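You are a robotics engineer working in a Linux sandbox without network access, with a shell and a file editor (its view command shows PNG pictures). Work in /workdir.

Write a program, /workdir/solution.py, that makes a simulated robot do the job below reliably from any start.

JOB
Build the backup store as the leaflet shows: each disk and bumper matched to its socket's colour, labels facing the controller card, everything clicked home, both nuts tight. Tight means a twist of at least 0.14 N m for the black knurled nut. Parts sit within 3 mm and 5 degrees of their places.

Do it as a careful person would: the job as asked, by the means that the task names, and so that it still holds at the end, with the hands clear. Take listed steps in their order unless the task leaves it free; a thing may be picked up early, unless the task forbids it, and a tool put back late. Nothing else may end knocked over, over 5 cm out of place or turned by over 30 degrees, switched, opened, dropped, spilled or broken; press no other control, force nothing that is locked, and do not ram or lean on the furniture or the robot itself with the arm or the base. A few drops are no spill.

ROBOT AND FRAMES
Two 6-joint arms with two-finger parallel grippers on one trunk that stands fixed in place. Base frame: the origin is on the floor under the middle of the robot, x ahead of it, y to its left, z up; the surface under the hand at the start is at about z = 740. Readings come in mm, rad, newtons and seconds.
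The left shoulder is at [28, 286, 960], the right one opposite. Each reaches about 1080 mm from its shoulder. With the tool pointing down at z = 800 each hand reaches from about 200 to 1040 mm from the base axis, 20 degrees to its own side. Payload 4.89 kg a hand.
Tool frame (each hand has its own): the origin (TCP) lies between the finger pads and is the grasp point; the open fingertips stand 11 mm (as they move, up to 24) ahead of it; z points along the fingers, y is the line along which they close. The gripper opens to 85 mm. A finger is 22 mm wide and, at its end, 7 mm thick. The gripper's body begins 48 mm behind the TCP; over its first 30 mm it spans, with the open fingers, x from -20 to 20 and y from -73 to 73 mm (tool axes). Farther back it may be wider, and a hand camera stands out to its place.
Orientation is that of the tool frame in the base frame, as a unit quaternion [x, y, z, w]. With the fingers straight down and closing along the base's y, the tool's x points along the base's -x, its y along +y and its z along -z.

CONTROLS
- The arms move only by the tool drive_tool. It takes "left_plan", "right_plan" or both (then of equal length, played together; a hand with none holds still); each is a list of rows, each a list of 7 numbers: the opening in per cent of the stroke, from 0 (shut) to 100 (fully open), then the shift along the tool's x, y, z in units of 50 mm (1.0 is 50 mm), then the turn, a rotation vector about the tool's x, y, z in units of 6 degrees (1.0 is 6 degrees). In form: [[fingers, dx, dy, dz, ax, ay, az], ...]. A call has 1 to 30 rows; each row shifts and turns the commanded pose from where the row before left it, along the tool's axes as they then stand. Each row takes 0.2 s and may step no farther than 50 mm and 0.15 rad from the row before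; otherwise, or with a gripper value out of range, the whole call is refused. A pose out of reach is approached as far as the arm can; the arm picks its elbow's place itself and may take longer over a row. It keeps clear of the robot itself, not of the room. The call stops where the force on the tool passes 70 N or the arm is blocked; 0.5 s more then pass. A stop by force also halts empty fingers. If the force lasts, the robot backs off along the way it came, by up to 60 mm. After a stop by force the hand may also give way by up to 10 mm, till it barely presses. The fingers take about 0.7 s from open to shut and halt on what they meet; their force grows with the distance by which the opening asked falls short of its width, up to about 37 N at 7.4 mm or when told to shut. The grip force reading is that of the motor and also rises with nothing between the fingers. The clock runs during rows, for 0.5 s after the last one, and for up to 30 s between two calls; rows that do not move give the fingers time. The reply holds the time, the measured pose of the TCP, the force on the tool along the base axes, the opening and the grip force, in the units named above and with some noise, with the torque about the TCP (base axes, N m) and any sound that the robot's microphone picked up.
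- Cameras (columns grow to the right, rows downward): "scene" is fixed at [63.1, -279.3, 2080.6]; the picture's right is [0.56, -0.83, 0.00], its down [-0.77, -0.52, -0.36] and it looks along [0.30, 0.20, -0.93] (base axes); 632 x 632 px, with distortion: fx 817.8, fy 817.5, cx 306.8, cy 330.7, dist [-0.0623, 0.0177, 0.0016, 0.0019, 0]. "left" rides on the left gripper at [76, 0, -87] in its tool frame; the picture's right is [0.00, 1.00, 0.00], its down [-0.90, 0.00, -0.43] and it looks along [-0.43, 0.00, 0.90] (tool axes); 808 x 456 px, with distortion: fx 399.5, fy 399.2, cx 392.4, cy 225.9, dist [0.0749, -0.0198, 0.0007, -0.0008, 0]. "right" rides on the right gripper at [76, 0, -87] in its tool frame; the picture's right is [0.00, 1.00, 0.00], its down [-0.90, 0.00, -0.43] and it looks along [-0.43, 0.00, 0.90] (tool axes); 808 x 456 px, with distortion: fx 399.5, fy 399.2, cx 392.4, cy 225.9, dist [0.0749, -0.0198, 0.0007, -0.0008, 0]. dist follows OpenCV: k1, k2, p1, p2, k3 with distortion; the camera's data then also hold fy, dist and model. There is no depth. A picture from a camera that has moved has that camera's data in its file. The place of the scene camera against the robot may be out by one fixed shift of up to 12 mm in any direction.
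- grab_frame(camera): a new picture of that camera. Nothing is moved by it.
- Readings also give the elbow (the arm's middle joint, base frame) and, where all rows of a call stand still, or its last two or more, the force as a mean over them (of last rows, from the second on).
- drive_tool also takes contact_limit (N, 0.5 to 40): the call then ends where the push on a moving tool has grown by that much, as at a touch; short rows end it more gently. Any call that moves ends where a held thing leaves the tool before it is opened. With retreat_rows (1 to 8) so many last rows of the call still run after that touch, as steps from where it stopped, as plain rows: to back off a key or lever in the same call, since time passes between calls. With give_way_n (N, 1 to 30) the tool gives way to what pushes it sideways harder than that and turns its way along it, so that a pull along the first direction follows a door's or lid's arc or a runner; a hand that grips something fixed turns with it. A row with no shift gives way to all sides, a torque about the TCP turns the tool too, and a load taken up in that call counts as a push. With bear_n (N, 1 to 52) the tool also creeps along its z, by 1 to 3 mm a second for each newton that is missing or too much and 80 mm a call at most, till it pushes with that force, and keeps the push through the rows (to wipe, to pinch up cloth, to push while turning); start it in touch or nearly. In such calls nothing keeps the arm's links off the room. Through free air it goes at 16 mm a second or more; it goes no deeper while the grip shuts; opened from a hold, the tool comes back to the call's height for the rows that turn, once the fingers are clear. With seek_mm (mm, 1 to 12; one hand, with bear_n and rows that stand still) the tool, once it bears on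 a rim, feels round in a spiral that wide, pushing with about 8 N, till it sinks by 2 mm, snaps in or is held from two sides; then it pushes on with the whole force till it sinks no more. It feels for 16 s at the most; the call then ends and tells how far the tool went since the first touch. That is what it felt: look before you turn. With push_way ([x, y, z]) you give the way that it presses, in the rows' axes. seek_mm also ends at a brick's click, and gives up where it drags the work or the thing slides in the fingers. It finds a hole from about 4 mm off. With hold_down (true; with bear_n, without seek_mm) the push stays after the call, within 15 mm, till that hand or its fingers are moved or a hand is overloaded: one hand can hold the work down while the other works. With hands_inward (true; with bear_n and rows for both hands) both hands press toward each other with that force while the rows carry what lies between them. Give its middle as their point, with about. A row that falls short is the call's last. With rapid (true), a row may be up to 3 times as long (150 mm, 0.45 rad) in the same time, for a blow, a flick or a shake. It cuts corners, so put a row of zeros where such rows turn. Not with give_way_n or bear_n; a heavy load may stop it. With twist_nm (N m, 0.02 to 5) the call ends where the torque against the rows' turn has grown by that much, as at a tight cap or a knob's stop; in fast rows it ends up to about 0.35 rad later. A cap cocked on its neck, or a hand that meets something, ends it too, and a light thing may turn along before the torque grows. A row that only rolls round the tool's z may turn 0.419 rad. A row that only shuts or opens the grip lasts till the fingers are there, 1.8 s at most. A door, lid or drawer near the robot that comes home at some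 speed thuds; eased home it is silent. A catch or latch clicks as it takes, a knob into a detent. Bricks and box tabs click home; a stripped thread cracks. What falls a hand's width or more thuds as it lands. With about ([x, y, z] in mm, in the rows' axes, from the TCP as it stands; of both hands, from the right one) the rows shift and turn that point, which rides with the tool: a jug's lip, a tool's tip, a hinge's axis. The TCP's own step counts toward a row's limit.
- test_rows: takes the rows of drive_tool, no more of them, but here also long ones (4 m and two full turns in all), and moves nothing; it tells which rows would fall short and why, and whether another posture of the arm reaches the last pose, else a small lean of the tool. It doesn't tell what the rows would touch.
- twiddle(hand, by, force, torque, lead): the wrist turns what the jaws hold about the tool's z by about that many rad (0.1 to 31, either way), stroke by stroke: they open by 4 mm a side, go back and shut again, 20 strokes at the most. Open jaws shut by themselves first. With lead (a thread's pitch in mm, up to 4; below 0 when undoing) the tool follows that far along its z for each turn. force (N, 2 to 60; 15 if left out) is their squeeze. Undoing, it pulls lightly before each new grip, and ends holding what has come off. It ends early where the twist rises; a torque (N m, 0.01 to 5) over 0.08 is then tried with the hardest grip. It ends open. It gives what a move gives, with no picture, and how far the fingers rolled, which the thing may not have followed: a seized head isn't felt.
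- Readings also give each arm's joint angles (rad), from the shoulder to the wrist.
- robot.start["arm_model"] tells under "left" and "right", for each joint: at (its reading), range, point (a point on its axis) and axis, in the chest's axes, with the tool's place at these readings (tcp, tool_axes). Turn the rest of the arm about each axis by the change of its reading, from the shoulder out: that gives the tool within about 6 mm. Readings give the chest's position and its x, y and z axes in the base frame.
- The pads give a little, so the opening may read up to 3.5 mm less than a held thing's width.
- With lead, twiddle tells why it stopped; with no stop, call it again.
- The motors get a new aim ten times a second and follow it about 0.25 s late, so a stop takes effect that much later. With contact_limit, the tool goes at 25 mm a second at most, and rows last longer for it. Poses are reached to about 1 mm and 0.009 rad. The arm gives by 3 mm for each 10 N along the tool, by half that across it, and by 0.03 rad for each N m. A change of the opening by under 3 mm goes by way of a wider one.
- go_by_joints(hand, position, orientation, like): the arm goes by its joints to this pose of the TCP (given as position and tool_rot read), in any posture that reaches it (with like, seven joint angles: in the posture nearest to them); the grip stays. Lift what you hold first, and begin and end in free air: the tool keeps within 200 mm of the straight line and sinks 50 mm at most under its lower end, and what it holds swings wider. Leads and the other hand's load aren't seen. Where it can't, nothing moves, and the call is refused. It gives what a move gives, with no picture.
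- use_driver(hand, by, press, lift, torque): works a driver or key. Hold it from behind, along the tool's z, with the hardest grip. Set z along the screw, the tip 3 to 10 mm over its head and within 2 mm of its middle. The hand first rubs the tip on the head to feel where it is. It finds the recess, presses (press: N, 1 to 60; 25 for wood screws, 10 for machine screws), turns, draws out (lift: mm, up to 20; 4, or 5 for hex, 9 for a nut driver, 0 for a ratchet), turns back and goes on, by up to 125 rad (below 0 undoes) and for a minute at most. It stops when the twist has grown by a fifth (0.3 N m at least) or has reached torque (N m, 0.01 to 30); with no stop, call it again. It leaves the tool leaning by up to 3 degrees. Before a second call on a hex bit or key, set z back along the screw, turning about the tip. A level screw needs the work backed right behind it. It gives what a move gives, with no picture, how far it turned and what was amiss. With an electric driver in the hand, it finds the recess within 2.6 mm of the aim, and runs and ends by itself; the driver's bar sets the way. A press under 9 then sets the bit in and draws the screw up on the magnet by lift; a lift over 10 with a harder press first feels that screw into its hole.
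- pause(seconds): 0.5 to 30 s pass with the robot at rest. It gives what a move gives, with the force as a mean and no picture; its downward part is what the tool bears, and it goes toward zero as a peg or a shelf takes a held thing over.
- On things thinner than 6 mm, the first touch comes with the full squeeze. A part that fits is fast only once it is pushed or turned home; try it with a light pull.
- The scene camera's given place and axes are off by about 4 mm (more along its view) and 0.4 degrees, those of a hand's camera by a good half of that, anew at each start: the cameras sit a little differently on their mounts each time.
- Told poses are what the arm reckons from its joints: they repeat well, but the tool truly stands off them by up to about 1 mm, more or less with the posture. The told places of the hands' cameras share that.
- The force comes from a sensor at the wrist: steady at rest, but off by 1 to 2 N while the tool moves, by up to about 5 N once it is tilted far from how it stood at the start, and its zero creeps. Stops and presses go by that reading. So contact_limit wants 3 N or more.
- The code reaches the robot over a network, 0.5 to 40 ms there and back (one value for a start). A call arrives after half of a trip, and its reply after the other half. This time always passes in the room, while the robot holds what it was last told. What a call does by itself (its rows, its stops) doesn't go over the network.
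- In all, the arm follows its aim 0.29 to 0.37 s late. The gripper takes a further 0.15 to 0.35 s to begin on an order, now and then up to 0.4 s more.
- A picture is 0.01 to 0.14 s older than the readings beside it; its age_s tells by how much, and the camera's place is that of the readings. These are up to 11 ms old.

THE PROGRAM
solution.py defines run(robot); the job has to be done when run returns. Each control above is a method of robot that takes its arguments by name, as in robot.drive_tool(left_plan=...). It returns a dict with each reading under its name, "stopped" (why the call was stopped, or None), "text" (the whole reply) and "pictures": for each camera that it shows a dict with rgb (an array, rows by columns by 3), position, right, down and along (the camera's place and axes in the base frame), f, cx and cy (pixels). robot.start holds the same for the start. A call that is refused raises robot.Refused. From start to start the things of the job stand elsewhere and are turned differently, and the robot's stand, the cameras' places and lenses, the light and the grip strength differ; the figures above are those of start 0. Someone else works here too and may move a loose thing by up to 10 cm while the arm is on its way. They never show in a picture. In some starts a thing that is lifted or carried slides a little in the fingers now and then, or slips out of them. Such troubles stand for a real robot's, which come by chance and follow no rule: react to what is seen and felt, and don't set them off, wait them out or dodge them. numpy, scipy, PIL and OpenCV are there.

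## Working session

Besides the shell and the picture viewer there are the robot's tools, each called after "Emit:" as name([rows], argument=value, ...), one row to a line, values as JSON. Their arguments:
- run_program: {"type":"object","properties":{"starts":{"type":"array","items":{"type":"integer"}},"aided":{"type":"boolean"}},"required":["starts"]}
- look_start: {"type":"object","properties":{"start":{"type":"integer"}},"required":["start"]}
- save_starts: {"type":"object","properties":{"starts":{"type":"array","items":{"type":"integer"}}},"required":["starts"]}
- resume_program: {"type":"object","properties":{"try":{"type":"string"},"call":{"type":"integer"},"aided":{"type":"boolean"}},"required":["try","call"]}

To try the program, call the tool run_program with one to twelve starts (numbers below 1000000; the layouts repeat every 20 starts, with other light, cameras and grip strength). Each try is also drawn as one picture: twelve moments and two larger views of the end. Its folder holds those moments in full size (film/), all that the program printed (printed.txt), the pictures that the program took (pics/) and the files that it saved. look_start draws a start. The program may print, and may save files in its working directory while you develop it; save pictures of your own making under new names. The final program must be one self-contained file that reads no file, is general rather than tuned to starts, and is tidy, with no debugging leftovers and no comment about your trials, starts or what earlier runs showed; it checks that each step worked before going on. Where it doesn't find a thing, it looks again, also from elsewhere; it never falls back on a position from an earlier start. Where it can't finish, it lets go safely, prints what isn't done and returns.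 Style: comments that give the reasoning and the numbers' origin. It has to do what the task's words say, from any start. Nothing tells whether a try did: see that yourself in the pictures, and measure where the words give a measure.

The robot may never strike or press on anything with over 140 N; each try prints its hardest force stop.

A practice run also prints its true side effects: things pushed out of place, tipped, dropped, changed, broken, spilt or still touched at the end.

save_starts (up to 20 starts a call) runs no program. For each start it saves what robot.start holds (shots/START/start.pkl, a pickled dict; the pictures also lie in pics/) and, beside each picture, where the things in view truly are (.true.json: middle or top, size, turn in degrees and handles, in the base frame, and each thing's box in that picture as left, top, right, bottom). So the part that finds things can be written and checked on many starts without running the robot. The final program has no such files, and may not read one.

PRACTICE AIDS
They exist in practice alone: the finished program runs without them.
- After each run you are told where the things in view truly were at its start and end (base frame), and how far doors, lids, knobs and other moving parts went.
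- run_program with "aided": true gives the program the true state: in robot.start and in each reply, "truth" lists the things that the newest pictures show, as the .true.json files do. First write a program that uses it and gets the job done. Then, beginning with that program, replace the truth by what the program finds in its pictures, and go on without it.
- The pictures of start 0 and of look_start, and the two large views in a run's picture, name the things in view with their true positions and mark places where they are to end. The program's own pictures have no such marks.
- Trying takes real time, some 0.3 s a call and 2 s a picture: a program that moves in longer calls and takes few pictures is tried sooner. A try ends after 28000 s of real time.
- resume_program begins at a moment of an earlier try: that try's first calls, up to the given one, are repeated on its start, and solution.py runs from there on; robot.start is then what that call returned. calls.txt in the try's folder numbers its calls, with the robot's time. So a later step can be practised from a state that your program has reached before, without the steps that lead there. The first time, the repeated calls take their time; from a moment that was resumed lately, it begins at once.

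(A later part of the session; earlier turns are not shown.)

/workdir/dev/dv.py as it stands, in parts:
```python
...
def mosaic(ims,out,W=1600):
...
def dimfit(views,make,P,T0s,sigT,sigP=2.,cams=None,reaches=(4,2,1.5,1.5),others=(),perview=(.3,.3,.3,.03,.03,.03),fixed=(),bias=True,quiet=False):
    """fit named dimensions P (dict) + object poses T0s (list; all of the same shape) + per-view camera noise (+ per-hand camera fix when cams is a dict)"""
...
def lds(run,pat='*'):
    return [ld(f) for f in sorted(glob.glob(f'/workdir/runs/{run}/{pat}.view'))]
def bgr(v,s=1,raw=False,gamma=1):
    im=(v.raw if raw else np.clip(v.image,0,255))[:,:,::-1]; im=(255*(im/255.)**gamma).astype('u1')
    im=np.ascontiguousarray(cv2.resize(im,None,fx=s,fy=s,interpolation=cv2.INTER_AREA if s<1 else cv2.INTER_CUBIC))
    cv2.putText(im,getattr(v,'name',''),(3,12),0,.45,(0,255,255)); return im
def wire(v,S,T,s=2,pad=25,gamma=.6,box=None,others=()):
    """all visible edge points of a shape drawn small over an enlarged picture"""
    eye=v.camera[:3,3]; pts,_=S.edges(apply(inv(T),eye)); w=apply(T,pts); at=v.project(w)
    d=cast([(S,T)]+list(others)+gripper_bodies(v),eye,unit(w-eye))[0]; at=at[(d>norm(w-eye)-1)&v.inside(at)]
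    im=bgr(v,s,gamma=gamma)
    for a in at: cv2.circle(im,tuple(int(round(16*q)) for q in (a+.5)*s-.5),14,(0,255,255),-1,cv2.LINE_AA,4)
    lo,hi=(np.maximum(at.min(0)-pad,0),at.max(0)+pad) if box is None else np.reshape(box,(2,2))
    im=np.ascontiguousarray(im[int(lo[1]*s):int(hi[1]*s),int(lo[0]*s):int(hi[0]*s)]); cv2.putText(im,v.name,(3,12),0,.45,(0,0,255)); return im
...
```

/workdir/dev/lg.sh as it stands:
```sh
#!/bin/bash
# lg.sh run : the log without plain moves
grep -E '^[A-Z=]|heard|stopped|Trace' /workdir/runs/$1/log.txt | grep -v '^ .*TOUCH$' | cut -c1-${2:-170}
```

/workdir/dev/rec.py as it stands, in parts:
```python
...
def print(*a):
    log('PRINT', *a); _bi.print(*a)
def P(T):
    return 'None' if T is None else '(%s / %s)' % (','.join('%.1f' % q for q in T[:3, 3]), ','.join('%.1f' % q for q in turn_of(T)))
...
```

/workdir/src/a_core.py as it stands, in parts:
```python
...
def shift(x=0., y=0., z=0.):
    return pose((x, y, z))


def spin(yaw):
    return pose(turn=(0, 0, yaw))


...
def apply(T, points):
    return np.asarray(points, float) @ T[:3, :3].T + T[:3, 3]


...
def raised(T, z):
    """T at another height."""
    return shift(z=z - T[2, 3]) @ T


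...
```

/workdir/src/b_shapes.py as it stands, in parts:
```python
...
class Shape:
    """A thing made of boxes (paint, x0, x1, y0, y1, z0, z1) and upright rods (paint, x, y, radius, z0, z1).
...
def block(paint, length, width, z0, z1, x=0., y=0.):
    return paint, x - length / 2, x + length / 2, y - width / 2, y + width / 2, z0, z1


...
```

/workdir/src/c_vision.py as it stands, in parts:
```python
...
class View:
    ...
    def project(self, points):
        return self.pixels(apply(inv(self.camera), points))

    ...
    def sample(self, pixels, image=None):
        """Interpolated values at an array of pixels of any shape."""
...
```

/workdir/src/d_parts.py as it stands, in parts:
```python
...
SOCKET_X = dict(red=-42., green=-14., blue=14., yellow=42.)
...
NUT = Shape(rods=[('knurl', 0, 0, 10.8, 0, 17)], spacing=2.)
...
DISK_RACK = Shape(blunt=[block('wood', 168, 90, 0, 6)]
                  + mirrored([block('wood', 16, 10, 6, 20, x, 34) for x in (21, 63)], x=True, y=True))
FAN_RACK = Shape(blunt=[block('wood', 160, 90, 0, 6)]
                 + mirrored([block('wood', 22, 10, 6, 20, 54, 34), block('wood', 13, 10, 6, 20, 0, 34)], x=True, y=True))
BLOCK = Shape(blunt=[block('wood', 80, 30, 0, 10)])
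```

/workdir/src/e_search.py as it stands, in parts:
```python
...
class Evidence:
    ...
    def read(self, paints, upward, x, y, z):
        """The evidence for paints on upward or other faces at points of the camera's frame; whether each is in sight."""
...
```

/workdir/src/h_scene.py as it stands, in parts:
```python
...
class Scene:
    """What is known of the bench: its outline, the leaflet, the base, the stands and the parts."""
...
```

```bash
cd /workdir; awk '/^== bar/,0' runs/011_start0/log.txt | grep -E '^[A-Z=]|stopped|rolled' | cut -c1-230 | head -30; echo; awk '/^== card/,/^== yellow disk/' runs/011_start0/log.txt | grep -A8 -B3 SEEK | cut -c1-260;  for r in 007_start0 008_start{2,3,4,7}; do awk '/^== card/,/^== yellow disk/' runs/$r/log.txt | grep -E 'since the first|snap' | cut -c1-200; done
```

```text
== bar call 577
INSPECT bar ['1.78'] moved (0.1,0.4,0.1 / 0.0,0.0,0.2) true [-0.3 -0.4  0.3] dyaw 0 tilt 0
TAKE bar left w12 cost 0.5 lean 0 m7 ['1.35'] opening 11.9
HOLD bar same (-0.1,0.2,-0.0 / 0.0,-0.2,0.0) 1.29 slid 1.29 swung 0.90 true [-0.1  0.5 -0.4] dyaw -0 tilt 0
BASE 0.87 (0.6,0.1,-0.6 / -0.0,-0.1,0.1)
HOLD bar same (-0.1,0.2,-0.1 / 0.0,-0.2,0.0) 1.33 slid 1.33 swung 0.95 true [ 0.2  0.6 -0.3] dyaw -0 tilt 0
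BASE 0.75 (-0.1,0.0,-0.1 / 0.0,-0.0,-0.0)
 1118 l 484.4,-30.5,904.6 h-89 e1.1,0.3,2.9/0.1,-0.0,0.2 F1,1,-0 M-0.18,0.14,0.00 w11.9 q37 stopped in row 2 (left hand): TOUCH
PUSH bar True gap 0.3 
BASE 0.80 (0.4,-0.0,-0.1 / -0.0,-0.0,-0.1)
CONFIRM bar ['1.60 (0.0,0.3,0.4 / -0.0,0.1,0.1)', '1.59 (0.0,0.3,0.4 / 0.0,0.1,0.1)'] true [-0.2 -0.1  0. ] dyaw -0 tilt 0 True
== nut call 612
INSPECT nut ['1.48'] moved (0.1,0.7,0.2 / 0.0,0.0,-0.2) true -
TAKE nut right w22 cost 0.7 lean 0 m7 ['0.93'] opening 22.1
HOLD nut moved (-16.7,0.5,4.2 / 0.1,34.8,-0.0) 0.32 slid -0.19 swung 0.62 true -
BASE 0.60 (-1.1,0.3,-0.1 / 0.0,0.0,0.1)
HOLD nut moved (-15.2,0.1,8.5 / 0.0,18.5,-0.0) 0.57 slid 0.52 swung 0.87 true -
BASE 0.47 (0.5,-1.0,1.1 / -0.0,-0.0,-0.3)
PUSH nut True gap -1.9 
 1208 r 470.5,70.6,907.6 h65 e0.3,0.2,3.4/-0.3,-0.1,-19.7 F0,-1,1 M0.00,0.10,0.03 w0.0 q30 heard: thud | fingers rolled: 2.793 | strokes: 2 | stopped: the grip shut on nothing
TIGHTEN False gap 0.6
PRINT nut: it does not come tight
== nut call 648
SEARCH cpu 6 nut ['0.84', '0.95', '0.86', '0.97', '0.84', '0.52'] (783.6,5.1,740.0 / 0.0,0.0,134.2) true -
PRINT nut: there is no way to take hold of it
== nut call 696
PRINT nut: there is no way to take hold of it
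== nut call 696
PRINT nut: there is no way to take hold of it
== nut call 696

 491 r 485.3,-110.9,837.7 h91 e0.7,-0.2,-1.1/0.3,0.2,-0.0 F1,0,-0 M-0.09,0.05,0.00 w56.1 q37 
 492 r 485.3,-111.0,837.7 h91 e0.3,-0.2,-1.5/0.5,0.0,-0.2 F1,1,-0 M-0.08,0.14,0.00 w56.1 q37 
 493 r 485.3,-110.2,829.3 h92 e0.2,0.6,4.7/0.5,-0.1,-0.3 F1,1,-4 M-0.04,0.05,0.23 w56.1 q37 stopped in row 2 (right hand): TOUCH
SEEK at gap 3.2
 496 r 485.5,-109.9,824.4 h92 e0.5,0.9,-4.9/0.5,0.0,-0.3 F-1,0,6 M-0.01,0.05,0.07 w56.1 q37 the right tool went since the first touch: [-0.5, 0.1, -0.8] | heard: snap | stopped in row 3 (right hand): it sank and bears again, or is held from two sides
 497 r 485.5,-109.9,824.4 h92 e0.0,0.0,1.0/0.0,0.0,0.0 F0,0,3 M-0.08,0.08,0.06 w56.1 q37 
PUSH card True gap -1.7 click
 498 r 485.2,-109.9,823.5 h92 e-0.3,0.0,0.1/0.0,0.0,0.0 F1,0,1 M-0.03,0.11,0.01 w63.6 q0 
 501 r 485.1,-109.8,863.3 h92 e-0.4,-0.0,-0.1/0.0,0.0,0.0 F1,0,-0 M-0.04,0.14,-0.02 w63.6 q0 
 502 r 486.3,-150.0,941.6 h92 e-0.4,-0.3,0.4/0.1,0.1,-0.0 F1,1,0 M-0.12,0.11,0.02 w85.3 q0 
 504 r 486.3,-149.9,941.4 h92 e-0.4,-0.2,0.2/-0.0,0.2,-0.0 F1,1,-0 M-0.08,0.04,0.02 w85.3 q0 
  look 050_r_card_confirm call 264
 264 r 485.7,-105.1,833.6 h-90 e-2.6,2.2,-9.1/-0.5,0.7,0.9 F0,0,7 M-0.09,0.02,-0.01 w56.1 q37 the right tool went since the first touch: [0.3, 2.1, -8.8] | stopped in row 3 (right hand): it sank and b
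 293 r 470.8,-131.2,834.1 h-89 e0.1,-1.3,-9.2/0.6,-1.1,0.0 F-1,-0,7 M0.08,-0.12,0.01 w56.1 q22 the right tool went since the first touch: [0.0, -0.7, -8.9] | heard: snap | stopped in row 3 (right hand
 283 r 432.8,-66.7,834.2 h-97 e-1.3,3.3,-9.0/0.4,0.8,-0.7 F0,0,7 M-0.12,-0.05,-0.02 w56.0 q41 the right tool went since the first touch: [0.2, 2.6, -8.9] | stopped in row 3 (right hand): it sank and b
 292 r 442.2,-86.5,833.6 h-89 e-0.4,-1.5,-8.8/0.3,0.0,1.0 F-1,-0,7 M-0.04,-0.01,0.03 w55.9 q32 the right tool went since the first touch: [-1.0, -0.8, -8.7] | heard: snap | stopped in row 3 (right han
 281 r 505.4,-132.7,834.3 h-89 e-0.0,-1.8,-8.7/-0.3,-0.8,-0.4 F-1,-1,7 M0.08,-0.11,0.00 w55.9 q32 the right tool went since the first touch: [-0.6, -1.4, -8.7] | heard: snap | stopped in row 3 (right 
```

```bash
cd /workdir; dev/lg.sh 011_start2 150 | grep -vE '^(HOLD.*same|INSPECT|TAKE|CONFIRM.*true \[ ?-?0)' | awk '!/^BASE/ || $2<0.5 || $3 !~ /^\(-?0\.[0-9],-?0\.[0-9]/' | head -70
```

```text
SURVEY cpu 93 missing [] base (470.0,-49.9,739.8 / -0.0,-0.0,-89.1) ['(1.4,-0.2,-2.6 / 0.0,0.0,-0.0)', '(-2.5,0.5,0.5 / 0.2,0.0,0.2)']
== backplane call 44
PUSH backplane True gap 0.8 click
== wall call 79
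SEEK at gap 5.7
 238 l 507.0,-48.8,829.4 h-89 e-0.8,0.2,-5.5/-0.3,0.2,0.0 F-0,2,7 M-0.04,-0.07,-0.01 w12.0 q22 the left tool went since the first touch: [-0.1, 0.5, -
PUSH wall True gap 0.2 click
== wall call 118
SEEK at gap 6.4
 304 l 431.9,-49.1,810.7 h-89 e0.3,0.8,-6.3/-0.3,0.2,-0.1 F1,-0,7 M-0.03,0.08,-0.02 w12.0 q22 the left tool went since the first touch: [-0.2, 0.8, -3
PUSH wall True gap 0.1 click
== fan call 154
PUSH fan True gap 0.8 
== filter call 192
PUSH filter True gap -1.3 
== card call 229
SEEK at gap 7.2
 477 r 470.5,-129.5,823.1 h91 e-0.9,0.2,-9.2/0.0,-0.1,-0.3 F-2,-1,7 M0.07,-0.11,0.02 w56.1 q22 the right tool went since the first touch: [-1.1, 1.1, 
PUSH card True gap -2.0 click
== yellow disk call 266
BASE 0.81 (-1.5,-0.2,-0.4 / 0.0,0.0,0.1)
PUSH yellow disk True gap 0.3 click
== blue disk call 303
PUSH blue disk True gap -0.1 click
== green disk call 338
PUSH green disk True gap -0.3 click
== red disk call 372
PUSH red disk True gap -0.4 click
== yellow bumper call 407
HOLD yellow bumper moved (-4.0,0.0,5.7 / -0.1,-5.0,0.0) 1.21 slid 0.82 swung 1.53 true [0.1 4.8 5.9] dyaw 0 tilt 0
SEEK at gap -0.6
PUSH yellow bumper False gap -10.8 
HOLD yellow bumper moved (-4.4,-0.0,13.0 / -0.3,-3.7,0.2) 0.52 slid 0.90 swung 0.96 true [-0.6  7.1 19. ] dyaw 1 tilt 29
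SEEK at gap -3.2
PUSH yellow bumper False gap -24.4 
HOLD yellow bumper moved (-19.2,-0.0,17.3 / -0.1,6.7,-0.0) 0.58 slid 0.68 swung 0.90 true [-0.4 21.9 27.5] dyaw 2 tilt 52
SEEK at gap -3.3
 880 r 470.1,-83.0,832.7 h-89 e-4.0,-12.8,-52.1/5.1,0.1,-1.5 F-2,-3,7 M0.08,-0.45,0.02 w75.9 q22 the right tool went since the first touch: [0.5, -13.
PUSH yellow bumper False gap -57.1 
 890 r 470.0,-83.3,899.5 h-89 e-0.1,-0.3,0.1/0.7,0.1,-0.0 F-2,-0,-0 M0.05,-0.20,0.02 w75.9 q22 heard: pop
HOLD yellow bumper moved (-18.2,-0.0,21.5 / -0.2,6.7,0.0) 0.91 slid 1.10 swung 1.15 true [-14.7  21.   27.5] dyaw 1 tilt 62
PRINT yellow bumper: it does not go home
== yellow bumper call 498
PRINT yellow bumper: it is no longer where it was
== yellow bumper call 504
SEARCH cpu 2 yellow bumper ['1.47', '1.46', '1.16', '1.07'] (392.4,-198.2,740.0 / 0.0,0.0,117.0) true [-0.4 -0.8  1.1] dyaw -0 tilt 90
PUSH yellow bumper True gap 5.4 click
== blue bumper call 548
PUSH blue bumper True gap -0.9 click
== green bumper call 586
HOLD green bumper moved (-6.6,-0.0,5.5 / 0.1,3.4,0.1) 1.16 slid 0.73 swung 1.58 true [-0.2 -5.6  6.4] dyaw 0 tilt 1
SEEK at gap -0.7
PUSH green bumper False gap -8.9 
SEEK at gap -2.6
 1156 r 467.6,-36.5,867.1 h91 e-0.4,6.2,-9.0/1.4,-0.1,0.2 F-1,0,7 M-0.16,-0.26,0.06 w75.6 q22 the right tool went since the first touch: [-0.7, 5.8, -
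PUSH green bumper False gap -12.6 
HOLD green bumper moved (-21.5,-0.1,11.7 / -0.3,26.1,0.3) 0.68 slid 0.29 swung 0.96 true [ -0.2 -18.4  17.5] dyaw 0 tilt 16
SEEK at gap 10.4
 1188 r 468.0,-45.2,868.1 h92 e-1.7,-0.3,-16.8/0.8,14.5,-0.7 F-2,6,6 M-0.14,-0.16,0.01 w75.9 q21 the right tool went since the first touch: [-0.4, 3.4
PUSH green bumper False gap -10.2 
PRINT green bumper: it does not go home
== green bumper call 676
PRINT green bumper: it is no longer where it was
== green bumper call 682
SEARCH cpu 1 green bumper ['1.53', '1.55', '1.16', '1.10'] (579.4,-419.0,740.0 / 0.0,0.0,133.6) true [-0.4  1.   1.1] dyaw -3 tilt 90
HOLD green bumper moved (-5.9,-0.0,6.8 / 0.0,2.7,0.1) 1.14 slid 0.60 swung 1.51 true [-0.5 -5.4  7.3] dyaw -60 tilt 90
SEEK at gap 0.3
PUSH green bumper False gap -5.6 
HOLD green bumper moved (-11.3,-0.0,11.7 / -0.1,23.2,-0.0) 0.73 slid 0.81 swung 1.40 true [ -0.7 -12.1  13.6] dyaw 1 tilt 120
HOLD green bumper moved (-17.9,-0.0,15.4 / -0.1,41.7,0.0) 1.27 slid 0.74 swung 1.56 true [  0.2 -21.4   9.1] dyaw 0 tilt 140
```

```bash
cd /workdir; cat >> dev/dv.py <<'E'
def scene_of(v):
    st=v.extra['state']; sc=Scene(); sc.base=st['base']; sc.outline=st['outline']
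    for p,(n,T,seated,last) in zip(sc.parts,st['parts']): p.pose,p.seated,p.last=T,seated,last
    sc.stands=[([DISK_RACK,FAN_RACK,BLOCK][k],T) for k,T in st['stands']]
    sc.leaflet=[(Shape(blunt=[('paper',*b.T.ravel())]),T) for b,T in st['leaflet']]
    return sc
E
cat > dev/w1.py <<'E'
exec(open('/workdir/dev/dv.py').read())
ims=[]
for run,pat in [a.split(':') for a in sys.argv[2:]]:
    for v in lds(run,pat):
        sc=scene_of(v); pl=v.extra['plan']; p=sc.parts[pl['part']]
        T=v.tool@pl['nominal']
        ims.append(wire(v,p.shape,T,float(sys.argv[1]),pad=22,gamma=.6))
mosaic(ims,'v/a.png')
E
ls runs/011_start0 | grep -E 'bumper_line|nut|wall_line' | tr '\n' ' '; python3 dev/w1.py 2.4 '011_start0:07[67]*yellow-bumper_lineup' '011_start0:*yellow-bumper_take' '011_start0:*red-bumper_lineup' '011_start0:*nut_[lt]*' 011_start2:'*green-bumper_take'
```

```text
024_l_wall_lineup.view 025_l_wall_lineup.view 030_l_wall_lineup.view 031_l_wall_lineup.view 078_r_yellow-bumper_lineup.view 079_r_yellow-bumper_lineup.view 080_r_yellow-bumper_lineup.view 081_r_yellow-bumper_lineup.view 086_r_blue-bumper_lineup.view 087_r_blue-bumper_lineup.view 092_r_green-bumper_lineup.view 093_r_green-bumper_lineup.view 098_r_red-bumper_lineup.view 099_r_red-bumper_lineup.view 107_r_nut_inspect.view 108_r_nut_inspect.view 109_r_nut_take.view 110_r_nut_lineup.view 111_r_nut_lineup.view 112_l_nut_searchfor.view 113_l_nut_searchfor.view 114_l_nut_searchfor.view 115_l_nut_searchfor.view 116_l_nut_searchfor.view 117_l_nut_searchfor.view 118_l_nut_searchfor.view 119_l_nut_searchfor.view 120_l_nut_searchfor.view 121_r_nut_searchfor.view 122_r_nut_searchfor.view 123_r_nut_searchfor.view 124_r_nut_searchfor.view 125_r_nut_searchfor.view 126_r_nut_searchfor.view 
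```

View /workdir/v/a.png

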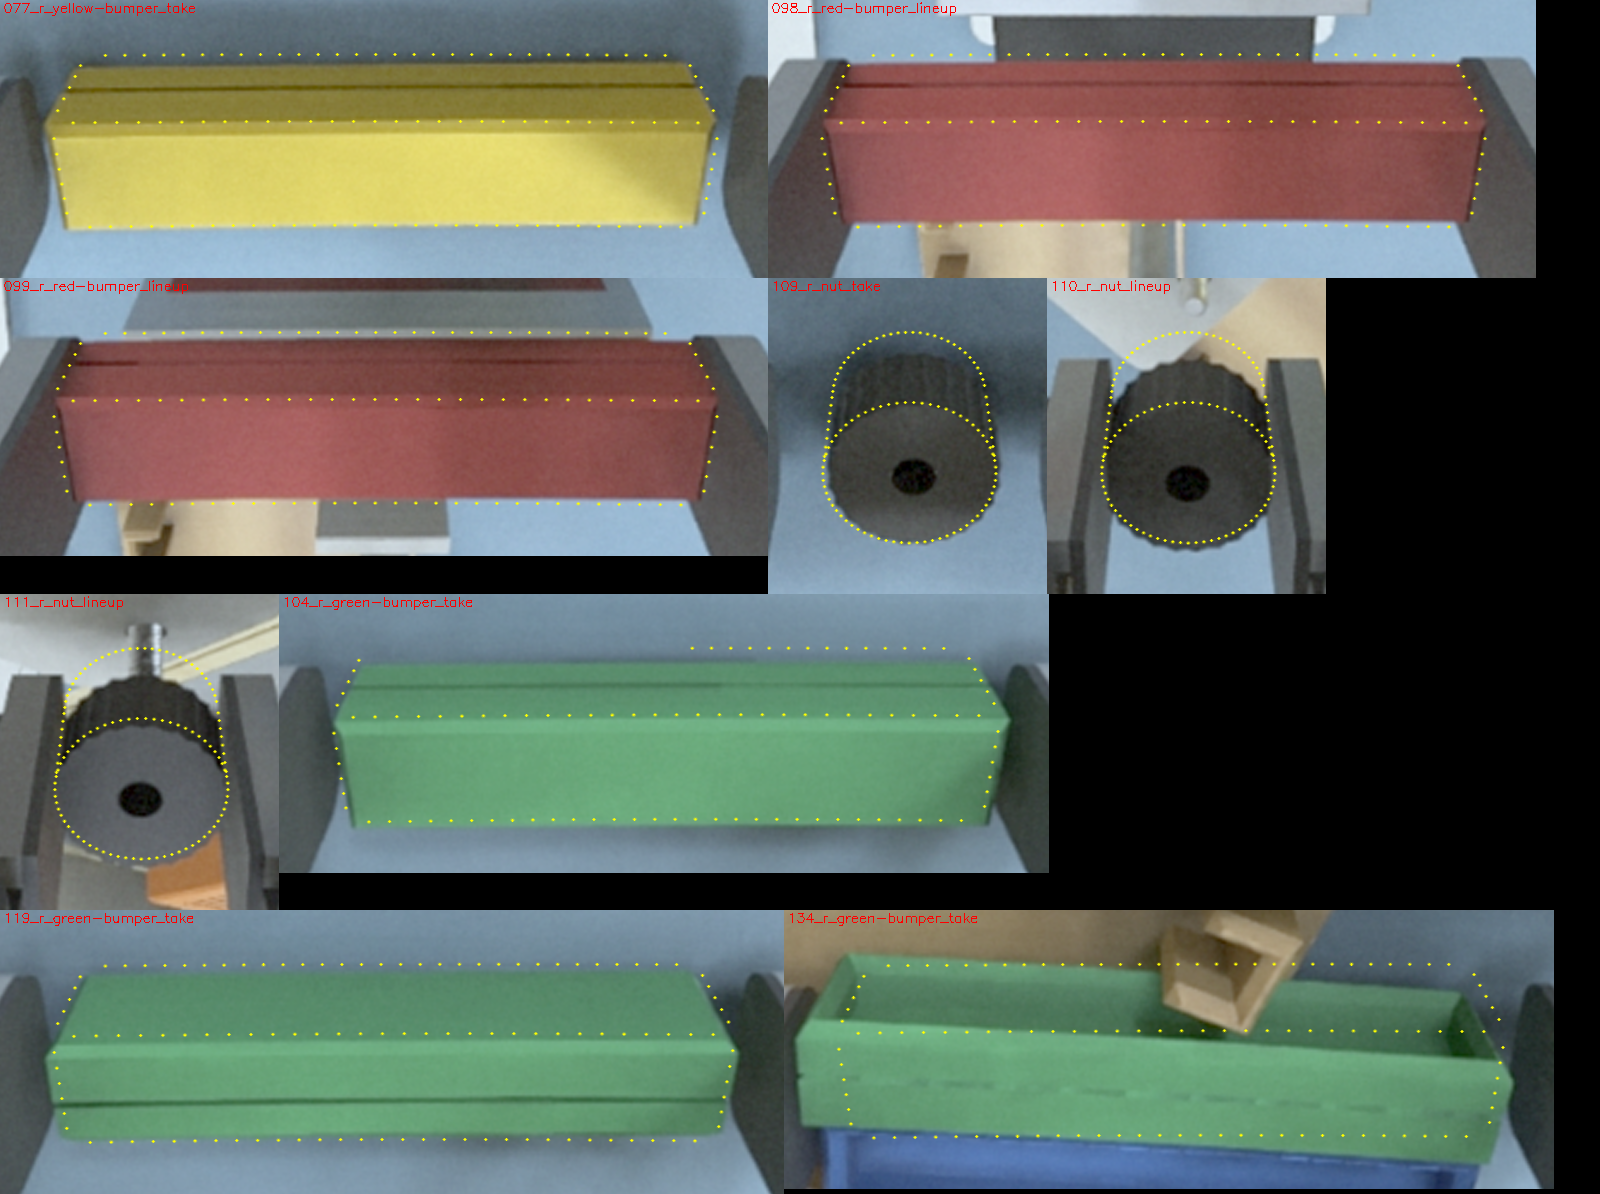

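```bash
cd /workdir; sed -n 80,104p dev/dv.py | cut -c1-220 | tail -18; cat > dev/w2.py <<'E'
exec(open('/workdir/dev/dv.py').read())
ims=[]
for run,pat in (('011_start0','10[789]*'),):
    vs=lds(run,pat); pl=vs[-1].extra['plan']; T=pl['pick']; print(P(T) if 0 else T[:3,3])
    for v in vs:
        # vertical plane through the axis, facing the camera
        e=v.camera[:3,3]-T[:3,3]; F=shift(*T[:3,3])@spin(np.degrees(np.arctan2(e[1],e[0])))
        ims.append(wire(v,NUT,T,5,pad=10,gamma=.5))
for v in lds('007_start0','*nut_done')+lds('008_start3','*nut_done')[:1]: ims.append(bgr(v,.6,gamma=.6))
for v in lds('011_start2','13[23]*'):
    sc=scene_of(v); p=sc.parts[v.extra['plan']['part']]; ims.append(wire(v,p.shape,p.pose,2.5,pad=30))
mosaic(ims,'v/a.png')
E
python3 dev/w2.py
```

```text
                k,i,o=it[:3]; idx=list(range(nP))+list(range(iT+6*i,iT+6*i+6))+[iB]+list(range(iV+6*k,iV+6*k+6))
                if cams is not None: j=iH+6*hands.index(views[k].hand); idx+=list(range(j,j+6))
                idx=[j for j in idx if sig[j]>0]
                r=res(x,it); J=[]
                for j in idx:
                    y=x.copy(); y[j]+=1e-3; J.append((res(y,it)-r)/1e-3)
                J=np.array(J).T; w=o.weight*np.maximum(1-(r/cut)**2,0)**2/.5**2
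                H[np.ix_(idx,idx)]+=J.T@(w[:,None]*J); g[idx]+=J.T@(w*r); allr.append(r[o.weight>0])
            fr=np.flatnonzero(sig>0); Hf=H[np.ix_(fr,fr)]+np.diag(sig[fr]**-2.)
            x[fr]-=np.linalg.solve(Hf,g[fr]+x[fr]/sig[fr]**2)
    sd=np.zeros(len(x)); sd[fr]=np.sqrt(np.diag(np.linalg.inv(Hf))); r=np.concatenate(allr)
    if not quiet:
        print('rms %.2f inl %.2f n %d bias %.2f'%(r[abs(r)<1].std(),np.mean(abs(r)<1),len(r),x[iB]))
        print('  '.join('%s=%.2f(%.2f)'%(n,p0[k]+x[k],sd[k]) for k,n in enumerate(names)))
        for i in range(nT): print('pose',Tof(x,i)[:3,3],turn_of(Tof(x,i)))
    for j,h in enumerate(hands): cams[h]=pose(x[iH+6*j:iH+6*j+3],x[iH+6*j+3:iH+6*j+6]); print(h,x[iH+6*j:iH+6*j+6])
    for k,v in enumerate(views): v.camera=cam(x,k)
    return mk(x),[Tof(x,i) for i in range(nT)],x[iV:].reshape(-1,6)
[ 365.91 -183.97  740.17]
```

View /workdir/v/a.png

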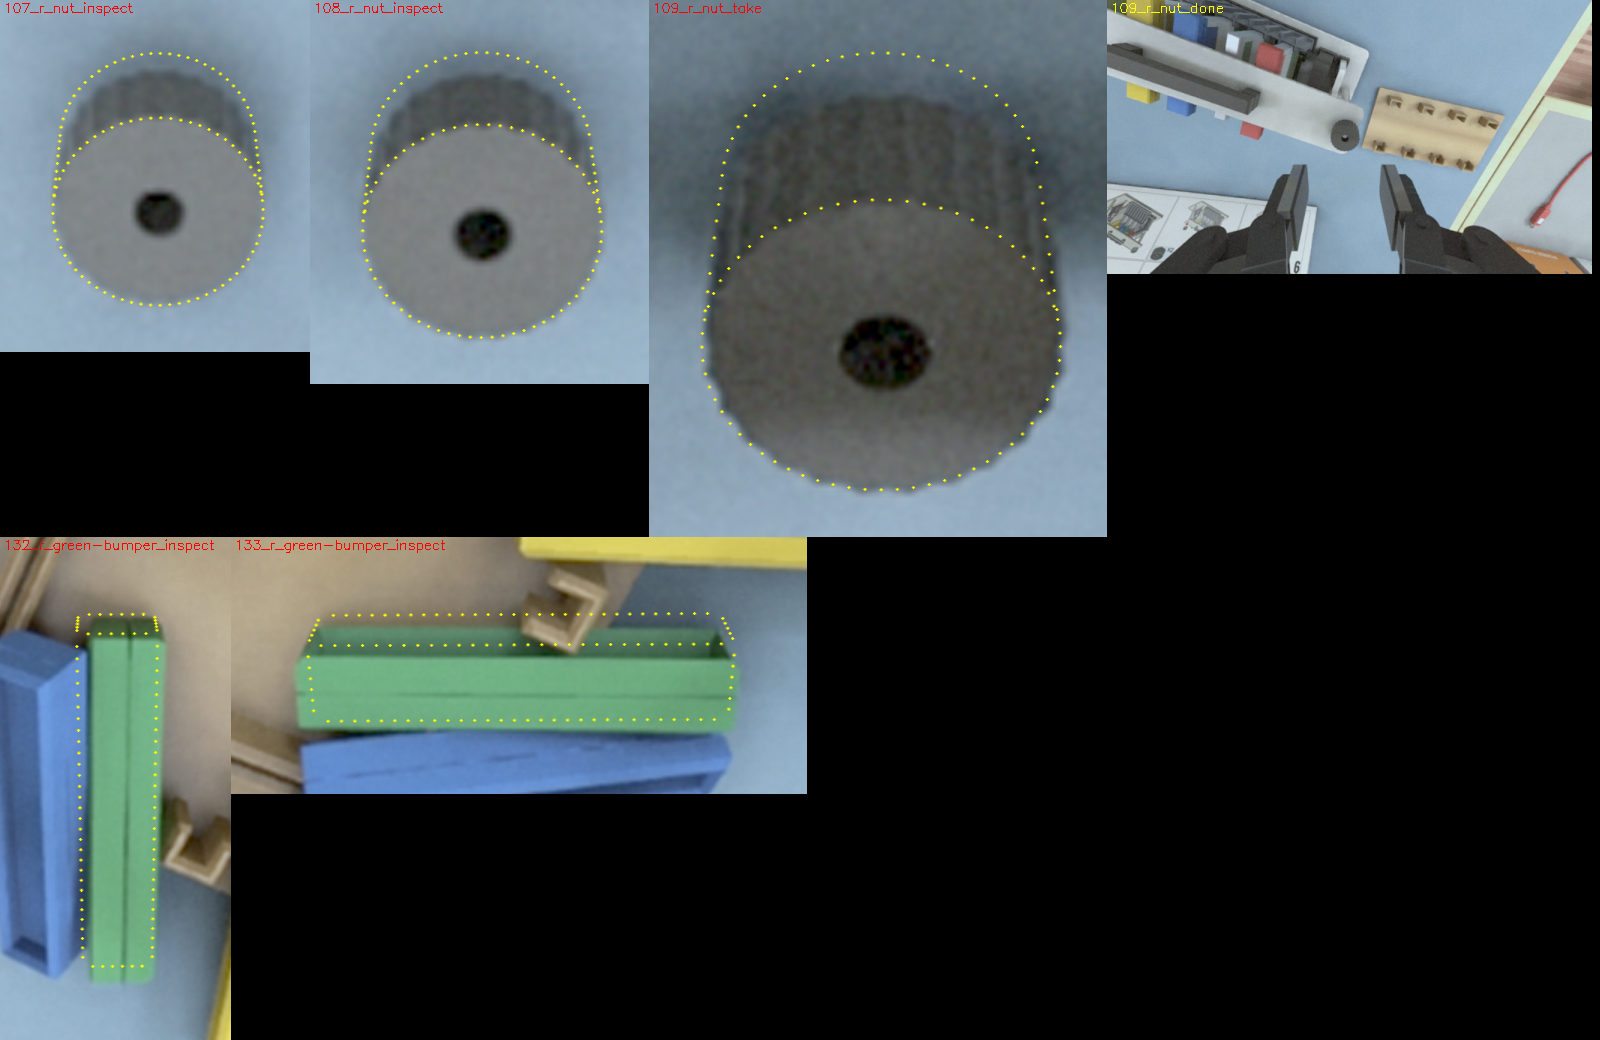

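```bash
cd /workdir; cat > dev/w3.py <<'E'
exec(open('/workdir/dev/dv.py').read())
for run,c,pat in [('011_start0',c,None) for c in SOCKET_X]+[('011_start2','blue',None),('011_start2','green',None)]:
    vs=lds(run,f'*{c}-bumper_inspect')[:2]+lds(run,f'*{c}-bumper_take')[:1]
    T=raised(vs[-1].extra['plan']['pick'],740)
    mk=lambda p:Shape([block(c,p['wt'],p['L'],6,p['z1']),block(c,p['wf'],p['Lf'],0,6)])
    dimfit(vs,mk,dict(wt=15,wf=14.8,L=75.8,Lf=75.8,z1=13.7),[T],[1,1,.3,0,0,1],1.,perview=(.1,.1,.1,.02,.02,.02),reaches=(3,2,1.5),bias=False)
vs=lds('011_start0','10[789]*'); T=raised(vs[-1].extra['plan']['pick'],740)
mk=lambda p:Shape(rods=[('knurl',0,0,p['r'],p['z0'],p['z1'])],spacing=2)
dimfit(vs,mk,dict(r=10.8,z0=5,z1=17),[T],[1,1,.2,0,0,0],1.,perview=(.1,.1,.1,.02,.02,.02),reaches=(3,2,1.5),bias=False)
v=vs[1]; print(v.sample(v.project(apply(T,[[0,0,17],[6,0,17],[0,6,17]]))))
E
python3 dev/w3.py
```

```text
rms 0.23 inl 0.99 n 294 bias 0.00
wt=15.52(0.04)  wf=14.91(0.18)  L=76.21(0.11)  Lf=75.92(0.20)  z1=11.91(0.15)
pose [ 382.61 -264.09  741.08] [ -0.    -0.   -98.22]
rms 0.24 inl 0.94 n 278 bias 0.00
wt=15.45(0.04)  wf=14.61(0.23)  L=76.30(0.12)  Lf=75.97(0.18)  z1=12.04(0.18)
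pose [ 646.   -343.25  740.94] [  0.     0.   -88.83]
rms 0.34 inl 0.95 n 217 bias 0.00
wt=15.44(0.05)  wf=14.82(0.23)  L=75.69(0.14)  Lf=75.20(0.24)  z1=12.85(0.25)
pose [ 607.55 -271.02  740.56] [ 0.   0.  19.6]
rms 0.21 inl 0.99 n 293 bias 0.00
wt=15.56(0.04)  wf=14.95(0.19)  L=76.18(0.12)  Lf=75.85(0.18)  z1=11.86(0.15)
pose [ 363.73 -387.38  741.09] [  -0.     -0.   -126.95]
rms 0.41 inl 0.97 n 287 bias 0.00
wt=15.05(0.04)  wf=13.28(0.32)  L=75.75(0.13)  Lf=76.58(0.22)  z1=12.77(0.24)
pose [ 371.08 -318.37  740.68] [  0.    0.  148.2]
rms 0.32 inl 0.92 n 293 bias 0.00
wt=15.35(0.04)  wf=13.61(0.31)  L=75.75(0.13)  Lf=76.38(0.24)  z1=13.41(0.25)
pose [ 602.68 -445.06  739.93] [  0.     0.   -48.88]
rms 0.28 inl 0.97 n 279 bias 0.00
r=10.80(0.02)  z0=5.32(0.29)  z1=17.18(0.26)
pose [ 365.95 -183.86  740.02] [0.   0.   3.08]
[[ 2.19  2.06  1.91]
 [60.19 64.83 65.26]
 [62.93 65.99 68.43]]
```

```bash
cd /workdir; awk '/== green bumper call 682/,0' runs/011_start2/log.txt | grep -vE '^  look' | awk '/^[A-Z=]/ || /stopped|heard/ || $6 ~ /F-?[0-9][0-9]|,-?[0-9][0-9]/' | cut -c1-150 | sed -n 8,60p
```

```text
BASE 0.56 (-0.3,0.2,0.1 / -0.0,0.0,-0.0)
 1287 r 469.1,-40.8,877.3 h90 e0.2,0.3,5.1/-0.2,-0.2,0.1 F-1,1,2 M-0.18,-0.18,0.00 w75.9 q22 stopped in row 2 (right hand): TOUCH
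SEEK at gap 0.3
 1305 r 468.1,-41.7,876.9 h90 e-0.1,0.4,1.9/-0.0,-0.2,-1.0 F-1,-0,11 M-0.05,-0.03,0.00 w75.9 q22 
 1306 r 468.2,-41.6,876.8 h90 e-0.0,0.5,3.8/-0.1,-0.2,-1.1 F-2,-1,16 M-0.08,-0.06,0.03 w75.9 q22 
 1307 r 468.4,-41.9,872.6 h90 e0.2,0.2,1.6/0.1,-0.2,-1.0 F-1,-1,11 M-0.11,-0.31,-0.02 w75.9 q22 
 1308 r 468.4,-42.6,871.9 h90 e0.2,-0.5,2.9/0.2,-0.1,-1.0 F-1,-5,15 M-0.09,-0.30,0.05 w75.9 q22 
 1309 r 468.1,-42.5,871.3 h90 e-0.1,-0.4,4.3/0.2,-0.1,-1.1 F-2,-4,18 M-0.16,-0.24,0.09 w75.9 q22 
 1310 r 468.0,-42.5,871.4 h90 e-0.2,-0.4,1.1/0.1,-0.0,-1.1 F-1,-3,10 M-0.16,-0.29,0.08 w75.9 q22 
PUSH green bumper False gap -5.6 
HOLD green bumper moved (-11.3,-0.0,11.7 / -0.1,23.2,-0.0) 0.73 slid 0.81 swung 1.40 true [ -0.7 -12.1  13.6] dyaw 1 tilt 120
BASE 0.69 (0.2,0.1,-0.3 / 0.0,0.0,-0.0)
HOLD green bumper moved (-17.9,-0.0,15.4 / -0.1,41.7,0.0) 1.27 slid 0.74 swung 1.56 true [  0.2 -21.4   9.1] dyaw 0 tilt 140
BASE 0.40 (0.1,-0.0,1.4 / 0.0,-0.1,-0.1)
 1332 r 469.0,-51.6,886.8 h91 e0.3,9.3,3.7/-0.1,15.4,-0.3 F-2,4,-1 M-0.18,-0.15,-0.16 w75.9 q22 stopped in row 3 (right hand): TOUCH
 1332 r 469.1,-51.3,886.3 h91 e0.2,5.0,17.1/0.0,15.6,-0.5 F-2,3,-2 M-0.16,-0.20,-0.20 w75.9 q22 stopped in row 1 (right hand): TOUCH
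SEEK at gap 14.8
 1343 r 473.2,-45.2,876.2 h90 e1.2,0.2,3.2/0.1,-0.1,-0.1 F-5,5,12 M-0.19,-0.06,-0.14 w75.9 q21 
 1344 r 473.0,-45.3,875.7 h91 e1.0,0.1,4.7/-0.1,-0.3,-0.2 F-4,5,15 M-0.20,0.06,-0.05 w75.9 q22 
 1345 r 471.9,-45.5,871.8 h90 e-0.1,-0.1,2.8/-0.3,-0.2,-0.1 F-8,5,12 M-0.20,0.06,-0.08 w75.9 q22 
 1346 r 472.0,-45.6,871.6 h91 e0.0,-0.2,4.6/-0.4,-0.3,-0.1 F-10,6,17 M-0.16,0.15,-0.12 w75.9 q22 
PUSH green bumper False gap 0.1 
HOLD green bumper moved (-21.2,-0.0,16.6 / -0.3,42.0,0.1) 0.96 slid 0.66 swung 1.29 true [  0.1 -26.4   1.4] dyaw 0 tilt 154
BASE 0.42 (0.4,-0.1,-1.0 / -0.0,0.0,-0.1)
 1361 r 468.9,-62.0,887.7 h90 e0.2,0.9,8.6/-0.1,0.0,0.1 F-3,3,-2 M-0.21,-0.19,-0.32 w75.9 q22 stopped in row 1 (right hand): TOUCH
HOLD green bumper same (-21.2,0.0,16.6 / -0.2,42.1,-0.0) 1.40 slid 0.85 swung 1.08 true [  0.3 -26.9   0.5] dyaw 0 tilt 154
BASE 0.26 (0.0,0.0,0.0 / 0.0,0.0,0.0)
 1365 r 468.8,-61.9,887.6 h91 e0.1,0.8,9.6/-0.0,0.3,0.1 F-3,2,-2 M-0.18,-0.18,-0.27 w75.9 q22 stopped in row 1 (right hand): TOUCH
 1366 r 469.0,-61.9,887.3 h91 e0.1,-0.0,21.3/0.2,0.4,-0.1 F-3,2,-2 M-0.18,-0.34,-0.31 w75.9 q22 stopped in row 1 (right hand): TOUCH
SEEK at gap 18.3
 1384 r 467.9,-59.8,883.3 h91 e-0.1,0.1,1.9/0.1,0.0,-0.1 F-1,-4,10 M-0.32,-0.25,-0.40 w75.9 q22 
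 1385 r 467.8,-59.5,882.6 h91 e-0.2,0.4,3.2/-0.3,-0.2,-0.2 F-2,-2,16 M-0.21,-0.13,-0.26 w75.9 q22 
 1386 r 467.8,-59.3,882.1 h91 e-0.2,0.6,4.7/-0.1,-0.3,-0.4 F-3,-2,18 M-0.19,-0.22,-0.31 w75.9 q22 
 1387 r 467.9,-59.1,881.9 h91 e-0.1,0.8,0.8/-0.1,-0.2,-0.4 F-1,-2,10 M-0.18,-0.30,-0.29 w75.9 q22 
PUSH green bumper False gap 12.9 
 1388 r 467.9,-59.1,881.9 h91 e-0.1,0.8,1.9/-0.1,-0.1,-0.3 F-1,-2,11 M-0.18,-0.24,-0.26 w75.9 q22 
 1395 r 562.2,-395.1,789.6 h-46 e0.7,4.3,-4.7/-0.2,0.5,-0.5 F-2,1,2 M0.14,-0.11,0.13 w77.1 q22 heard: pop, pop, pop, pop
HOLD green bumper same (-21.4,-0.0,16.3 / -0.0,42.1,-0.1) 0.33 slid 0.41 swung 0.58 true [-25.4  26.4   2.5] dyaw -0 tilt 142
 1401 r 562.0,-398.8,778.1 h-47 e-0.0,0.1,29.2/-0.0,0.3,0.1 F-2,0,2 M0.16,-0.15,0.20 w77.1 q22 stopped in row 1 (right hand): TOUCH
PRINT green bumper: it does not go home
== green bumper call 777
INSPECT green bumper ['-0.43'] moved  true [-33.8  41.9   6.1] dyaw -5 tilt 90
PRINT green bumper: it is no longer where it was
== green bumper call 783
SEARCH cpu 2 green bumper ['1.13', '1.10', '0.85', '0.75', '0.66'] (547.1,-377.9,740.0 / 0.0,0.0,134.0) true [-1.1  0.9  7.1] dyaw -6 tilt 90
INSPECT green bumper ['1.13'] moved (-2.7,-1.0,0.3 / 0.0,0.0,-0.9) true [-3.7  2.1  6.9] dyaw -5 tilt 90
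TAKE green bumper right w76 cost 0.9 lean 0 m7 ['0.75'] opening 76.8
HOLD green bumper same (-0.1,-0.0,-0.1 / -0.1,-0.0,0.1) 0.71 slid 0.69 swung 0.76 true [ 0.2 -3.9  3.5] dyaw 75 tilt 90
BASE 0.03 (0.0,0.0,0.0 / 0.0,0.0,0.0)
HOLD green bumper same (-0.2,-0.0,-0.1 / -0.1,0.1,0.1) 0.74 slid 0.69 swung 0.80 true [ 0.1 -4.3  3.4] dyaw -51 tilt 90
BASE 0.02 (0.0,0.0,0.0 / 0.0,0.0,0.0)
SEEK at gap -3.5
PUSH green bumper False gap -94.7 
```

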